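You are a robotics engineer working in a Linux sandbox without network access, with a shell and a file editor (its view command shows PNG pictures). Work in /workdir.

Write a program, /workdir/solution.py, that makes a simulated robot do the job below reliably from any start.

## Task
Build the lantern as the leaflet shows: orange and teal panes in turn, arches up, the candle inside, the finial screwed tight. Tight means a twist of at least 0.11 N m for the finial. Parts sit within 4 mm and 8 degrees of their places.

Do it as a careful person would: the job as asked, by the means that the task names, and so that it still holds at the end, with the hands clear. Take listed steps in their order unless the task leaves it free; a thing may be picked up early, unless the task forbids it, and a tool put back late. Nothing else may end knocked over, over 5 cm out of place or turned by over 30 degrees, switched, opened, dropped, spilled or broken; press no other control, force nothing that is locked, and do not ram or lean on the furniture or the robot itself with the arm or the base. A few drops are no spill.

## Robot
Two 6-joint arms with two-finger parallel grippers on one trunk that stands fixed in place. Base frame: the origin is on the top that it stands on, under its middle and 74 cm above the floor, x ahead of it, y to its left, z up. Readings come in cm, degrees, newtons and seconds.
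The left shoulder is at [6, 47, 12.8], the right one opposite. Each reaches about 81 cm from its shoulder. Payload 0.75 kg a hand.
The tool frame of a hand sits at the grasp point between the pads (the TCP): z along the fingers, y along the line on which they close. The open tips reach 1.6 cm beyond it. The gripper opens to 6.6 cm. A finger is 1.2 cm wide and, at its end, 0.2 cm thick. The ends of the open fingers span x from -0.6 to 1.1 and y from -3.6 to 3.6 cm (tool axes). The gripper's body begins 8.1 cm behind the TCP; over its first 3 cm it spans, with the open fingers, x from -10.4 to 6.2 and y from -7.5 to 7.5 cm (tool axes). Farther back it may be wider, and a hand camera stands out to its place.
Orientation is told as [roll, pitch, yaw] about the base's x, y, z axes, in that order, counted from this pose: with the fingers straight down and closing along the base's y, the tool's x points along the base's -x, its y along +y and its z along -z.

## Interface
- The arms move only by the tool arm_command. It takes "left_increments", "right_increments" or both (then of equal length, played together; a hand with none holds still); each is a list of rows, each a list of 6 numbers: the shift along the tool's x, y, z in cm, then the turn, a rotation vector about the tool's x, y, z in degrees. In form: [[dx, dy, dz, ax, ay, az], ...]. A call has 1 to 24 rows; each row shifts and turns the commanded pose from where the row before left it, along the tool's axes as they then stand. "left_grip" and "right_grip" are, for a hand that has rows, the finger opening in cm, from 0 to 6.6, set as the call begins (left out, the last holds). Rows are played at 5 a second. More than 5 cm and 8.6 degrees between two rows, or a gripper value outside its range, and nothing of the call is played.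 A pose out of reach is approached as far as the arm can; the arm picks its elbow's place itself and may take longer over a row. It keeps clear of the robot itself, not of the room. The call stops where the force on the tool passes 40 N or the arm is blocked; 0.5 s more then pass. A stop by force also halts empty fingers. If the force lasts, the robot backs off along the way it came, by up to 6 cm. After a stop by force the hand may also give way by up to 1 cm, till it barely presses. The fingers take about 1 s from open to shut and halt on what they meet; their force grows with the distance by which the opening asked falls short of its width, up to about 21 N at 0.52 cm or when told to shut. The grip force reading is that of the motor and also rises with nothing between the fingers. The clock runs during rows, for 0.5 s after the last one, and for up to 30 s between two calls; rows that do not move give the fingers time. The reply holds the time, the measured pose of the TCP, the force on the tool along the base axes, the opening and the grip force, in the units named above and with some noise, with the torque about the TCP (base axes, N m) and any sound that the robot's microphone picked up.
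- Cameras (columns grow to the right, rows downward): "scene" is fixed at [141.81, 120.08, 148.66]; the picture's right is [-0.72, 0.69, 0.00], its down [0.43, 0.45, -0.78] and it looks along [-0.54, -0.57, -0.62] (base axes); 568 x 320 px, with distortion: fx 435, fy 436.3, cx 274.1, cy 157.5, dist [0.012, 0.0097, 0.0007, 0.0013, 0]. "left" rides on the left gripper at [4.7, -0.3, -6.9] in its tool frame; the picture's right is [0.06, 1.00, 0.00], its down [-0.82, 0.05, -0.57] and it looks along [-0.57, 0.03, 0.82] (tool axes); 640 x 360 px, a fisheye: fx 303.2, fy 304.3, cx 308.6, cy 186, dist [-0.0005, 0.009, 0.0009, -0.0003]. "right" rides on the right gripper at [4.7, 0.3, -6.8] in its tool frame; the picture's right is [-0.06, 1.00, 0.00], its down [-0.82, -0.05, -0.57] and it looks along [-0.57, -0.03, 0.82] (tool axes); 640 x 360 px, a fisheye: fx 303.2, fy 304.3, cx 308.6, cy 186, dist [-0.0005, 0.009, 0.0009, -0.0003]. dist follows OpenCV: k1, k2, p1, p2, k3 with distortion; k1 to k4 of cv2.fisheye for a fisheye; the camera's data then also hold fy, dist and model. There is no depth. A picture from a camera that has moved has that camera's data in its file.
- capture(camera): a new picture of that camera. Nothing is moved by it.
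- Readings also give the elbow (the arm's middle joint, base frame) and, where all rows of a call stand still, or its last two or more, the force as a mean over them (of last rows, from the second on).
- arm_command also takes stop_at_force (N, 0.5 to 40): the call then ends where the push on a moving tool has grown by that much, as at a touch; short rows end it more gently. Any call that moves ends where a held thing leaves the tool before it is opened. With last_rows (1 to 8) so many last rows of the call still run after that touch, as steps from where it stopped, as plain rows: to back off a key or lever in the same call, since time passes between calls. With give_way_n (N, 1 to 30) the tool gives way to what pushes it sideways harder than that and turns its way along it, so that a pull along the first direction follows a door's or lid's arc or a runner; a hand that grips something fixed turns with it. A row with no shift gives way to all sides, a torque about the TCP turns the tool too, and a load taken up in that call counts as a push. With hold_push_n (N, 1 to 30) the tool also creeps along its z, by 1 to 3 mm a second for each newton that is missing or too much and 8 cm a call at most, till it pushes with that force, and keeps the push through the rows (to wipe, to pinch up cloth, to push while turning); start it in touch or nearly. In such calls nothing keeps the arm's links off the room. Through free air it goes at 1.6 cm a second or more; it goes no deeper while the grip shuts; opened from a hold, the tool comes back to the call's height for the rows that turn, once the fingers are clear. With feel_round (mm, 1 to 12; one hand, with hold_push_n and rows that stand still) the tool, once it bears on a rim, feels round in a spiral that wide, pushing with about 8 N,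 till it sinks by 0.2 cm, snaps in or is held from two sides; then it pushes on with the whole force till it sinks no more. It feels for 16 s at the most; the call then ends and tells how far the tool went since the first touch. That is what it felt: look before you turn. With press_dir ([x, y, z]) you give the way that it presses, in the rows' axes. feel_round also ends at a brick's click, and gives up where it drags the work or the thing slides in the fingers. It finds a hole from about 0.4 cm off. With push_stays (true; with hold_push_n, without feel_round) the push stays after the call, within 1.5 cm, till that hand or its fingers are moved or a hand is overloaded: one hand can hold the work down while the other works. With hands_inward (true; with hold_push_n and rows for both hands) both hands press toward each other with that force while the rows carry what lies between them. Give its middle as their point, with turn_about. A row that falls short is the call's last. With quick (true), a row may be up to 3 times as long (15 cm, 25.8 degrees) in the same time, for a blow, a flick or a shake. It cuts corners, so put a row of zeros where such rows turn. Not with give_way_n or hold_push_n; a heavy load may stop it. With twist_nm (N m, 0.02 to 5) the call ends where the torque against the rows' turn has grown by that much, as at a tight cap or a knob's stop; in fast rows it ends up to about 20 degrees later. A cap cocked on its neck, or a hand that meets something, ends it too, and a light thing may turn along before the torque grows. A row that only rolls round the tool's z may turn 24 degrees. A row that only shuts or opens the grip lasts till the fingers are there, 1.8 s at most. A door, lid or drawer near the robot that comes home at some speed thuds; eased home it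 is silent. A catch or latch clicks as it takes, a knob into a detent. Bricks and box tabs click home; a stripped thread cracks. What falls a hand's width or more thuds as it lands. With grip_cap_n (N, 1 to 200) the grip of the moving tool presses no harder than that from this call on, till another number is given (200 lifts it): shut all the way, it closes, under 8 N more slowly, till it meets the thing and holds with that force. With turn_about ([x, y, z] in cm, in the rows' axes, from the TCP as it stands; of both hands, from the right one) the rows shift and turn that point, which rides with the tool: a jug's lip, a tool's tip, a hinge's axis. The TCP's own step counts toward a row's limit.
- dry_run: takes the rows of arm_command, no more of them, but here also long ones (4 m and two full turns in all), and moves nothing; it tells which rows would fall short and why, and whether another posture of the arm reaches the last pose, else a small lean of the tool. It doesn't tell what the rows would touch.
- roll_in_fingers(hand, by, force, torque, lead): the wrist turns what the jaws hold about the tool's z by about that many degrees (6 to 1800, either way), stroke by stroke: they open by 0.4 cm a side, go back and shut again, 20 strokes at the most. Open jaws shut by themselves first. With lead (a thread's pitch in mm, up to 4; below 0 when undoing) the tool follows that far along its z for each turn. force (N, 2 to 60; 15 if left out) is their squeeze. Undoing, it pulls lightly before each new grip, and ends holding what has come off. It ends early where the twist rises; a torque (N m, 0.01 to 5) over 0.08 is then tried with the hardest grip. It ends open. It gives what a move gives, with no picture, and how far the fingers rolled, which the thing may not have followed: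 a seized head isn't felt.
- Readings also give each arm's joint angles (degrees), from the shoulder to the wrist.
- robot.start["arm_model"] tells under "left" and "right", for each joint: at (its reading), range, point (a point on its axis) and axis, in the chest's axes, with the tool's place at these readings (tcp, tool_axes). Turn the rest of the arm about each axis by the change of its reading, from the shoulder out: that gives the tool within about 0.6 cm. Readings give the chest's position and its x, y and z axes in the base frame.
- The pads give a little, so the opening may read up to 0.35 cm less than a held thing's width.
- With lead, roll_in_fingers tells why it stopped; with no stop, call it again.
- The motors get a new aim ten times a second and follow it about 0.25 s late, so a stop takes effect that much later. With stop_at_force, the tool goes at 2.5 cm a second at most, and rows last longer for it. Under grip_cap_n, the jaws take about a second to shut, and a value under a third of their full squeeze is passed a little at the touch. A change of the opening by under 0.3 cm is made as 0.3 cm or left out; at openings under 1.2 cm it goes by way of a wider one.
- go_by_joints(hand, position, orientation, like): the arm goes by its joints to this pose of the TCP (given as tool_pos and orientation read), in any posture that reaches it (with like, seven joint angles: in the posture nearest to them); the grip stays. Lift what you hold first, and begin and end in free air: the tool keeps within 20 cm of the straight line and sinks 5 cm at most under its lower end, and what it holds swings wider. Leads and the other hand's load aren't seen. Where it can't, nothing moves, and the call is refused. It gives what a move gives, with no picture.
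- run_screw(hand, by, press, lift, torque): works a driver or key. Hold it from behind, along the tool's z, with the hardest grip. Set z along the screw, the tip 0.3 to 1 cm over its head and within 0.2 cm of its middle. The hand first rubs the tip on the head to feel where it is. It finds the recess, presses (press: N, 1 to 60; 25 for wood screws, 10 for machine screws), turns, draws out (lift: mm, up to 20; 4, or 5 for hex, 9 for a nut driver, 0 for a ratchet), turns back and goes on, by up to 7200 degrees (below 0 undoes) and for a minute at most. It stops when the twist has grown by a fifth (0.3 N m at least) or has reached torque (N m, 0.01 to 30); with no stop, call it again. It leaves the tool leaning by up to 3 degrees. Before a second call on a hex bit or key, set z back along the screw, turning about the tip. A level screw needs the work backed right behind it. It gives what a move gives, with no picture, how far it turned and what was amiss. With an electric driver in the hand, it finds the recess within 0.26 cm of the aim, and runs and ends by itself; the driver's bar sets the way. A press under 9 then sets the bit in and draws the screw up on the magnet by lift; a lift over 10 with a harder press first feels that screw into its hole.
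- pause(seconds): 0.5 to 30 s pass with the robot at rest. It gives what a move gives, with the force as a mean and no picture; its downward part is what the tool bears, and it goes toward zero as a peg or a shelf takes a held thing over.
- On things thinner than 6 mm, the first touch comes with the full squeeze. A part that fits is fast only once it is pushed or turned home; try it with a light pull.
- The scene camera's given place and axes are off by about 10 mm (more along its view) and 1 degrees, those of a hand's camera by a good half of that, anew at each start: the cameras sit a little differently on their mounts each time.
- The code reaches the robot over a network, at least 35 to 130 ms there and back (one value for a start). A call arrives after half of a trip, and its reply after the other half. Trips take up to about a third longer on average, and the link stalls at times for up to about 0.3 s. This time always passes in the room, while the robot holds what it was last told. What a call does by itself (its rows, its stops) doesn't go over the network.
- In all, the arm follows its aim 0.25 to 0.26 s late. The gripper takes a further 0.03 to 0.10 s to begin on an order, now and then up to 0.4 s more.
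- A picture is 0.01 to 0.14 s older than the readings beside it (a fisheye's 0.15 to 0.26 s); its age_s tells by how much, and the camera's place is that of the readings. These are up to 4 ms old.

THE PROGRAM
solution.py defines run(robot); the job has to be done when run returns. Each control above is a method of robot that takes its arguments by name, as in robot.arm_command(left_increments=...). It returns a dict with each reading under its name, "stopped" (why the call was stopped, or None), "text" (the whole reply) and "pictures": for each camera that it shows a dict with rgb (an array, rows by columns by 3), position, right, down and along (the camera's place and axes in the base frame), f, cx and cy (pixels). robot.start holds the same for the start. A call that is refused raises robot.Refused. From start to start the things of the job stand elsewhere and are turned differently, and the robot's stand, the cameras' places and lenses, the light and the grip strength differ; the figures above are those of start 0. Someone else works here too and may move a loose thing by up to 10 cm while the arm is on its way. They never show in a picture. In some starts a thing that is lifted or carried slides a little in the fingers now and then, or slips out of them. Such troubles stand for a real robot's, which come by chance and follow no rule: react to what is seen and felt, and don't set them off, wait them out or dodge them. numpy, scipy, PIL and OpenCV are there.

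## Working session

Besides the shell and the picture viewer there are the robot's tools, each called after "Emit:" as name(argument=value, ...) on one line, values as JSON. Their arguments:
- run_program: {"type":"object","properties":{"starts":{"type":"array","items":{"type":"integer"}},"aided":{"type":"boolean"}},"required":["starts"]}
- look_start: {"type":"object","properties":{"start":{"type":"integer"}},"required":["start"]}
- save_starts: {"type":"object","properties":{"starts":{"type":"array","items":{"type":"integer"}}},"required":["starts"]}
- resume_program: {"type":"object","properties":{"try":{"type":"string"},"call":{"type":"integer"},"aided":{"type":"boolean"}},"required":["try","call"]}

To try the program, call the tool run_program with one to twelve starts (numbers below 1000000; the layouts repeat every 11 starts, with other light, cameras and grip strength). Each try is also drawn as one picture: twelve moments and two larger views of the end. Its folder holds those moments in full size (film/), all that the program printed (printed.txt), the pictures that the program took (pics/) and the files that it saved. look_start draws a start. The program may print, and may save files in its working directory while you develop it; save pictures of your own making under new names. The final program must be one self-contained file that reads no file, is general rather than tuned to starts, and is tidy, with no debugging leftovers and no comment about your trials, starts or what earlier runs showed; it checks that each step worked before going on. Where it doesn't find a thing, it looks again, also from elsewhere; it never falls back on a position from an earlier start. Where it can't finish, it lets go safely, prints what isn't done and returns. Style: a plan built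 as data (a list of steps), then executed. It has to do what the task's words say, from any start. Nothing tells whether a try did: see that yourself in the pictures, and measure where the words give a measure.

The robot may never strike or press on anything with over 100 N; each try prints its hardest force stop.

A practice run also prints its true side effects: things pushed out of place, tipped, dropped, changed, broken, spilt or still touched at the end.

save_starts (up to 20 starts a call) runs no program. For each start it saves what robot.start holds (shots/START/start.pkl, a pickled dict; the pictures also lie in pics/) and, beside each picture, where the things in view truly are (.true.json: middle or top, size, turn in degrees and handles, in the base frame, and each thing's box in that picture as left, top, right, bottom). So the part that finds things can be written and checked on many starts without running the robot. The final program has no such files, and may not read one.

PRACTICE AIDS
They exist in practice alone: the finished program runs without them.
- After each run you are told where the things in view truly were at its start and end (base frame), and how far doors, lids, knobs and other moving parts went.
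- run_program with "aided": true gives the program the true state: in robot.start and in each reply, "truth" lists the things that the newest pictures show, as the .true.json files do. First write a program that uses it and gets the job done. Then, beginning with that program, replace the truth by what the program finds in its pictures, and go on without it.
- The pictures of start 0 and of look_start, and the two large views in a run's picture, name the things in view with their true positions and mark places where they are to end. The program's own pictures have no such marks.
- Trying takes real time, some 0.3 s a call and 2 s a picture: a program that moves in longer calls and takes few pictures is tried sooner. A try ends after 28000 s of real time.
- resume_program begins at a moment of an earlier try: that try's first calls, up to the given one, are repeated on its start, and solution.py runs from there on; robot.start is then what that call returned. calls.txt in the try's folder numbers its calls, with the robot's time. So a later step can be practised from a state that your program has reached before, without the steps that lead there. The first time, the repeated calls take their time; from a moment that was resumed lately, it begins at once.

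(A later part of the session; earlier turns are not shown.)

View /workdir/tmp/m.png

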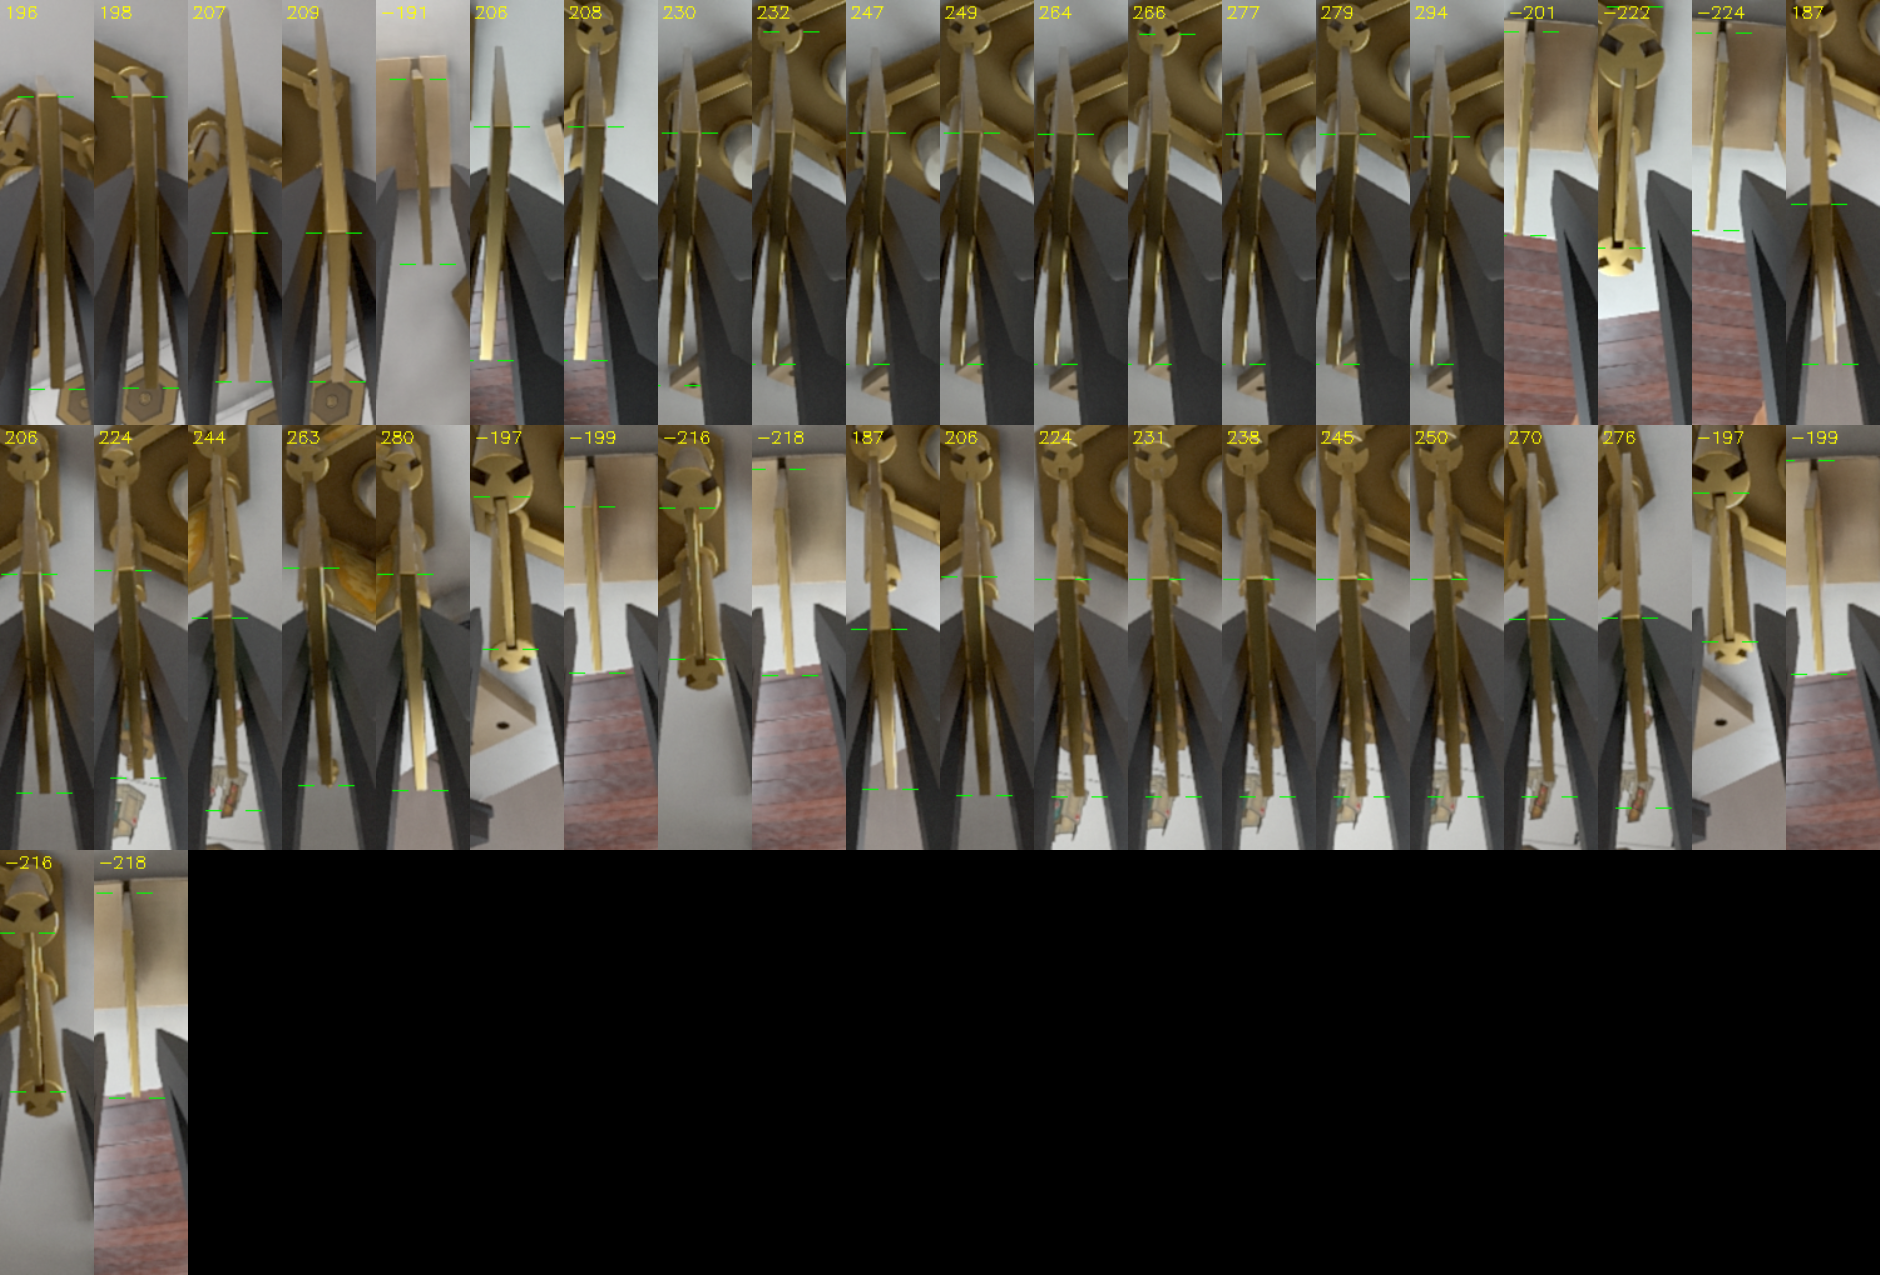

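```bash
cd /workdir && ls -la src dev && wc -l src/*.py
```

```text
dev:
total 180
drwxr-xr-x 2 agent agent 4096 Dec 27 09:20 .
drwxr-xr-x 9 agent agent 4096 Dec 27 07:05 ..
-rwxr-xr-x 1 agent agent  173 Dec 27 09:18 build.sh
-rw-r--r-- 1 agent agent 1483 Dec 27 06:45 e1.py
-rw-r--r-- 1 agent agent 4059 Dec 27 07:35 e10.py
-rw-r--r-- 1 agent agent 4085 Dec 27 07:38 e11.py
-rw-r--r-- 1 agent agent 2423 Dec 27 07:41 e12.py
-rw-r--r-- 1 agent agent 2437 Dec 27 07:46 e13.py
-rw-r--r-- 1 agent agent 2608 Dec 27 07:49 e14.py
-rw-r--r-- 1 agent agent 2190 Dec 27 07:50 e15.py
-rw-r--r-- 1 agent agent  957 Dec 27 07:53 e16.py
-rw-r--r-- 1 agent agent 4391 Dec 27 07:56 e17.py
-rw-r--r-- 1 agent agent 2499 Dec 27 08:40 e18.py
-rw-r--r-- 1 agent agent 1091 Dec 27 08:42 e19.py
-rw-r--r-- 1 agent agent 2051 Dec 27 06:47 e2.py
-rw-r--r-- 1 agent agent  545 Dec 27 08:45 e20.py
-rw-r--r-- 1 agent agent  729 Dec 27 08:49 e21.py
-rw-r--r-- 1 agent agent 2123 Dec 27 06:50 e3.py
-rw-r--r-- 1 agent agent 1238 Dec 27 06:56 e4.py
-rw-r--r-- 1 agent agent 1355 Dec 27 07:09 e5.py
-rw-r--r-- 1 agent agent  917 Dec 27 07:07 e6.py
-rw-r--r-- 1 agent agent 4194 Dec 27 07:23 e7.py
-rw-r--r-- 1 agent agent 6232 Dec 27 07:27 e8.py
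-rw-r--r-- 1 agent agent  657 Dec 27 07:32 e9.py
-rw-r--r-- 1 agent agent 3517 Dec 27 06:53 fitbase.py
-rw-r--r-- 1 agent agent 2342 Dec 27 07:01 fitfinger.py
-rw-r--r-- 1 agent agent  889 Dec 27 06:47 kin_test.py
-rw-r--r-- 1 agent agent 3751 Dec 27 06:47 lib0.py
-rw-r--r-- 1 agent agent 4178 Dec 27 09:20 log.py
-rw-r--r-- 1 agent agent  224 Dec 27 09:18 main.py
-rw-r--r-- 1 agent agent  803 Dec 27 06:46 mont.py
-rw-r--r-- 1 agent agent 5128 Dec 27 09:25 off.py
-rw-r--r-- 1 agent agent  914 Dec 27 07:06 plot.py
-rw-r--r-- 1 agent agent 2079 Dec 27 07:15 sfit.py
-rw-r--r-- 1 agent agent 4144 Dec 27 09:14 sim.py
-rw-r--r-- 1 agent agent 2326 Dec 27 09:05 t_find.py
-rw-r--r-- 1 agent agent  798 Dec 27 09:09 t_tint.py
-rw-r--r-- 1 agent agent 5152 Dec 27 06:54 vis0.py

src:
total 100
drwxr-xr-x 2 agent agent  4096 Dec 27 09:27 .
drwxr-xr-x 9 agent agent  4096 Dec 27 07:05 ..
-rw-r--r-- 1 agent agent   113 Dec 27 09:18 a_dev.py
-rw-r--r-- 1 agent agent  2127 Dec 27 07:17 a_geom.py
-rw-r--r-- 1 agent agent  9882 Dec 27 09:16 b_arm.py
-rw-r--r-- 1 agent agent  4775 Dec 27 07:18 c_shape.py
-rw-r--r-- 1 agent agent  3612 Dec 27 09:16 d_parts.py
-rw-r--r-- 1 agent agent  7885 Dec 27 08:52 e_view.py
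-rw-r--r-- 1 agent agent  2836 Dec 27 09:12 f_calib.py
-rw-r--r-- 1 agent agent  3334 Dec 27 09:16 g_things.py
-rw-r--r-- 1 agent agent  6421 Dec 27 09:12 g_tz_find.py
-rw-r--r-- 1 agent agent  1451 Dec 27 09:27 g_u_pane.py
-rw-r--r-- 1 agent agent 18499 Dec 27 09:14 h_builder.py
-rw-r--r-- 1 agent agent  9874 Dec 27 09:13 i_steps.py
    4 src/a_dev.py
   92 src/a_geom.py
  206 src/b_arm.py
  115 src/c_shape.py
   71 src/d_parts.py
  147 src/e_view.py
   61 src/f_calib.py
   83 src/g_things.py
  117 src/g_tz_find.py
   24 src/g_u_pane.py
  357 src/h_builder.py
  176 src/i_steps.py
 1453 total
```

```bash
cd /workdir && cat src/a_geom.py src/a_dev.py src/b_arm.py
```

```text
import cv2
import numpy as np
from scipy.optimize import least_squares
from scipy.spatial import ConvexHull
from scipy.spatial.transform import Rotation

# ----------------------------------------------------------------------------
# Poses: 4 x 4 matrices, centimetres and degrees
# ----------------------------------------------------------------------------


class Trouble(Exception):
    """A step did not work."""


def turn(axis, degrees):
    c, s = np.cos(np.radians(degrees)), np.sin(np.radians(degrees))
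    i, j = (axis + 1) % 3, (axis + 2) % 3
    T = np.eye(4)
    T[i, i], T[i, j], T[j, i], T[j, j] = c, -s, s, c
    return T


def shift(x=0.0, y=0.0, z=0.0):
    T = np.eye(4)
    T[:3, 3] = x, y, z
    return T


def upright(x, y, z=0.0, yaw=0.0):
    return shift(x, y, z) @ turn(2, yaw)


DOWN = turn(1, 180)


def hand_pose(x, y, z, yaw=0.0, pitch=0.0):
    """Fingers down; at yaw 0 the hand's camera looks towards +x."""
    return upright(x, y, z, yaw) @ turn(1, pitch) @ DOWN


def from_vector(v):
    T = shift(*v[:3])
    T[:3, :3] = Rotation.from_rotvec(v[3:], degrees=True).as_matrix()
    return T


def to_vector(T):
    return np.r_[T[:3, 3], Rotation.from_matrix(T[:3, :3]).as_rotvec(degrees=True)]


def inverse(T):
    out = np.eye(4)
    out[:3, :3] = T[:3, :3].T
    out[:3, 3] = -T[:3, :3].T @ T[:3, 3]
    return out


def apply(T, points):
    return np.asarray(points, float) @ T[:3, :3].T + T[:3, 3]


def yaw_of(T):
    return np.degrees(np.arctan2(T[1, 0] - T[0, 1], T[0, 0] + T[1, 1]))


def tilt_of(T):
    return np.degrees(np.arccos(np.clip(T[2, 2], -1, 1)))


def wrap(angle, period=360.0):
    return (angle + period / 2) % period - period / 2


def polar(radius, degrees, z=0.0):
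    a = np.radians(degrees)
    return np.stack(np.broadcast_arrays(radius * np.cos(a), radius * np.sin(a), z), -1)


def unit(v):
    return v / (np.linalg.norm(v, axis=-1, keepdims=True) + 1e-12)


def grid(*axes):
    return np.stack(np.meshgrid(*axes, indexing="ij"), -1).reshape(-1, len(axes))


def span(half, step):
    n = int(round(half / step))
    return np.arange(-n, n + 1) * step


note_why = []
NOTES = []
def note(*words): NOTES.append(' '.join(str(w) for w in words))
def vnote(*words): pass
# ----------------------------------------------------------------------------
# The arms
# ----------------------------------------------------------------------------

UPPER_ARM, FOREARM, WRIST, REACH = (5.96, 30.0), 30.0, 19.97, 59.8
FINGERTIP = shift(0.25, 0.0, 1.6)          # the middle of the fingertips in the tool frame
JOINT_PLAY = np.array([0.12, 0.6, 0.4, 0.2, 0.25, 0.15])   # lag of each joint behind its aim
JOINT_LOW = np.array([-170, -100, 14, -170, -100, -171])
JOINT_HIGH = np.array([170, 68, 174, 170, 123, 171])
LEAST_ROOM, MOST_ROOM = 10.0, 23.0         # for the upper arm to lean out sideways


class Arm:
    """One arm. Poses are those of the fingertips, corrected by the calibration."""

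    def __init__(self, robot, side):
        self.robot, self.side = robot, side
        self.sign = 1 if side == "right" else -1
        chest = np.array(robot.start["chest position"])
        self.shoulder = chest + robot.start["arm_model"][side]["point"][1]
        self.room = LEAST_ROOM
        self.load = None                   # the part in the hand
        self.errors = np.zeros(15)         # joint offsets, sag, turn of the camera's mount
        self.take(robot.start)
        self.aim = self.q.copy()
        picture = robot.start["pictures"][side]
        eye = shift(*picture["position"])
        eye[:3, :3] = Rotation.from_matrix(np.c_[picture["right"], picture["down"], picture["along"]]).as_matrix()
        self.eye = inverse(self.pose) @ eye   # the camera, seen from the fingertips

    def forward(self, q):
        s = self.sign
        return (shift(*self.shoulder) @ turn(2, s * q[0]) @ turn(1, q[1])
                @ shift(UPPER_ARM[0], 0, UPPER_ARM[1]) @ turn(1, q[2]) @ shift(z=FOREARM)
                @ turn(2, s * q[3]) @ turn(1, q[4]) @ turn(2, s * q[5]) @ shift(z=WRIST))

    def backward(self, T):
        """Joint angles for a tool pose as the motors read it; None if out of reach."""
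        w = T[:3, 3] - WRIST * T[:3, 2] - self.shoulder
        a, b, d = np.hypot(*UPPER_ARM), FOREARM, np.linalg.norm(w)
        if not 8 < d < a + b:
            return None
        bend = np.degrees(np.arctan2(*UPPER_ARM))
        waist = np.degrees(np.arctan2(w[1], w[0]))
        elbow = np.degrees(np.arccos((d * d - a * a - b * b) / (2 * a * b))) + bend
        lift = np.degrees(np.arctan2(np.hypot(w[0], w[1]), w[2])
                          - np.arccos((d * d + a * a - b * b) / (2 * a * d))) - bend
        M = (turn(2, waist) @ turn(1, lift + elbow))[:3, :3].T @ T[:3, :3]
        roll, pitch, spin = np.degrees([np.arctan2(M[1, 2], M[0, 2]), np.arccos(np.clip(M[2, 2], -1, 1)),
                                        np.arctan2(M[2, 1], -M[2, 0])])
        s = self.sign
        return np.array([s * waist, lift, elbow, s * roll, pitch, s * spin])

    def true_joints(self, q, errors):
        upper, fore, hand = np.sin(np.radians([q[1] + 11, q[1] + q[2], q[1] + q[2] + q[4]]))
        sag = errors[6:9] * [(upper + fore) / 2, fore, hand]
        return q + errors[:6] + [0, sag[0], sag[1], 0, sag[2], 0]

    def pose_at(self, q, errors=None):
        e = self.errors if errors is None else errors
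        return self.forward(self.true_joints(q, e)) @ FINGERTIP @ from_vector(e[9:])

    def joints_for(self, T):
        """Joint readings that put the fingertips at T; None if out of reach."""
        true = self.backward(T @ inverse(FINGERTIP @ from_vector(self.errors[9:])))
        if true is None:
            return None
        q = true
        for _ in range(2):
            q = q + true - self.true_joints(q, self.errors)
        return q if np.all(q > JOINT_LOW) and np.all(q < JOINT_HIGH) and self.lean(q) < self.room else None

    @staticmethod
    def lean(q):
        """How far the top of the upper arm stands out sideways behind the shoulder."""
        waist, lift = np.radians(q[:2])
        return -UPPER_ARM[1] * np.sin(lift) * np.sin(waist) + 3.5 * abs(np.cos(waist))

    @property
    def pose(self):
        return self.pose_at(self.q)

    def take(self, reply):
        """Take in the readings of a reply."""
        T = shift(*reply[self.side + "_tool_pos"])
        T[:3, :3] = Rotation.from_euler("xyz", reply[self.side + "_orientation"], degrees=True).as_matrix()
        told = np.delete(reply[self.side + "_joint angles"], 2)
        finer = self.backward(T @ DOWN)
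        self.q = told if finer is None else told + np.clip(wrap(finer - told), -0.06, 0.06)
        self.width = reply[self.side + "_gripper_width"]
        self.reply = reply

    def play(self, aims, grip=None, **options):
        """Send joint aims as rows, cut to the length that a row may have."""
        rows, last = [], self.aim
        for aim in aims:
            step = to_vector(inverse(self.forward(last)) @ self.forward(aim))
            n = int(max(np.linalg.norm(step[:3]) / 4.5, np.linalg.norm(step[3:]) / 7.8)) + 1
            for q in np.linspace(last, aim, n + 1)[1:]:
                rows.append((to_vector(inverse(self.forward(last)) @ self.forward(q)).tolist(), q))
                last = q
        if grip is not None:
            options[self.side + "_grip"] = float(grip)
        for k in range(0, len(rows), 24):
            part = rows[k:k + 24]
            self.take(self.robot.arm_command(**{self.side + "_increments": [r for r, _ in part]}, **options))
            self.aim = part[-1][1]
            if self.reply["stopped"] or np.abs(self.aim - self.q).max() > 12:
                self.aim = self.q.copy()
                return False
        return True

    def need(self, T):
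        q = self.joints_for(T)
        if q is None:
            raise Trouble("a place is out of the %s arm's reach" % self.side)
        return q

    def follow(self, path, learn=0.0, still=0, **options):
        """Follow a path of joint angles, leading each joint by its lag.

        With learn, that share of the error at the end corrects the aim (in free air only).
        """
        aims, last, lead = [], self.q, np.zeros(6)
        for q in path:
            lead = np.clip(lead + q - last, -JOINT_PLAY, JOINT_PLAY)
            aims.append(q + lead)
            last = q
        done = self.play(aims + aims[-1:] * still, **options)
        if done and learn:
            miss = last - self.q
            small = np.clip(miss, -JOINT_PLAY - 0.3, JOINT_PLAY + 0.3)
            self.aim = self.aim - learn * small - 0.9 * (miss - small)
        return done

    def line(self, T, start=None, pace=3.0, height=None):
        """Joint angles along the straight line to T; with a height, along an arc as near that height as can be."""
        A = self.pose if start is None else start
        first, last = self.q if start is None else self.need(A), self.need(T)
        way = T[:3, 3] - A[:3, 3]

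        def joints_at(share):
            between = first + share * (last - first)
            P, point = self.pose_at(between), A[:3, 3] + share * way
            if height is None:
                P[:3, 3] = point
            else:
                P = self.raised(clear_of_mast(P), max(height, point[2]))
            q = self.joints_for(P)
            return between if q is None else q

        def up_to(a, qa, b, qb):
            if b - a < 0.02 or np.linalg.norm((self.forward(qa) - self.forward(qb))[:3, 3]) < 1.7 * pace:
                return [qb]
            middle = joints_at((a + b) / 2)
            return up_to(a, qa, (a + b) / 2, middle) + up_to((a + b) / 2, middle, b, qb)

        n = int(max(np.linalg.norm(way) / pace, np.abs(last - first)[[0, 3, 4, 5]].max() / (2.2 * pace))) + 1
        shares = (1 - np.cos(np.linspace(0, np.pi, n + 1 + (n > 1)))) / 2
        joints = [first, *map(joints_at, shares[1:-1]), last]
        return [q for stretch in zip(shares, joints, shares[1:], joints[1:]) for q in up_to(*stretch)]

    def raised(self, T, height):
        """The pose T at that height, or as high as the arm gets there."""
        wrist = apply(T, [0, 0, -WRIST - FINGERTIP[2, 3]]) - self.shoulder
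        top = min(height - T[2, 3], np.sqrt(max(REACH ** 2 - wrist[0] ** 2 - wrist[1] ** 2, 0)) - wrist[2])
        for rise in np.arange(top, min(top, 0) - 0.1, -0.5):
            if self.joints_for(shift(z=rise) @ T) is not None:
                return shift(z=rise) @ T
        return T

    def move(self, T, pace=3.0, learn=0.3, **options):
        return self.follow(self.line(T, pace=pace), learn, **options)

    def travel(self, T, height, **options):
        """Straight up to a height, across, and straight down to T."""
        up, over = (max(P, self.raised(P, height), key=lambda Q: Q[2, 3]) for P in (self.pose, T))
        rise = self.line(up) if up[2, 3] > self.pose[2, 3] + 0.05 else []
        path = rise + self.line(over, up if rise else None, height=height) + self.line(T, over)
        if not self.follow(path, 0.3, **options):
            raise Trouble("the %s arm was stopped on its way" % self.side)

    def settle(self, T, point=(0, 0, 0), across=0.06, along=0.2, tries=8):
        """Move till a point that rides with the hand is where pose T has it."""
        for _ in range(tries):
            self.move(T)
            miss = apply(self.pose, point) - apply(T, point)
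            if np.hypot(*miss[:2]) < across and abs(miss[2]) < along:
                break
        return miss

    def spin(self, angle, pace=7.5, **options):
        """Turn the last joint alone to an angle, counted clockwise as seen from the wrist."""
        goal = self.sign * angle
        steps = np.linspace(self.aim[5], goal, int(abs(goal - self.aim[5]) / pace) + 2)[1:]
        return self.play([np.r_[self.aim[:5], a] for a in steps], **options)

    def relax(self):
        """Stop pushing: aim at where the arm stands."""
        self.play([self.q])

    def grip(self, width, **options):
        self.play([self.aim], grip=width, **options)
        return self.width
```

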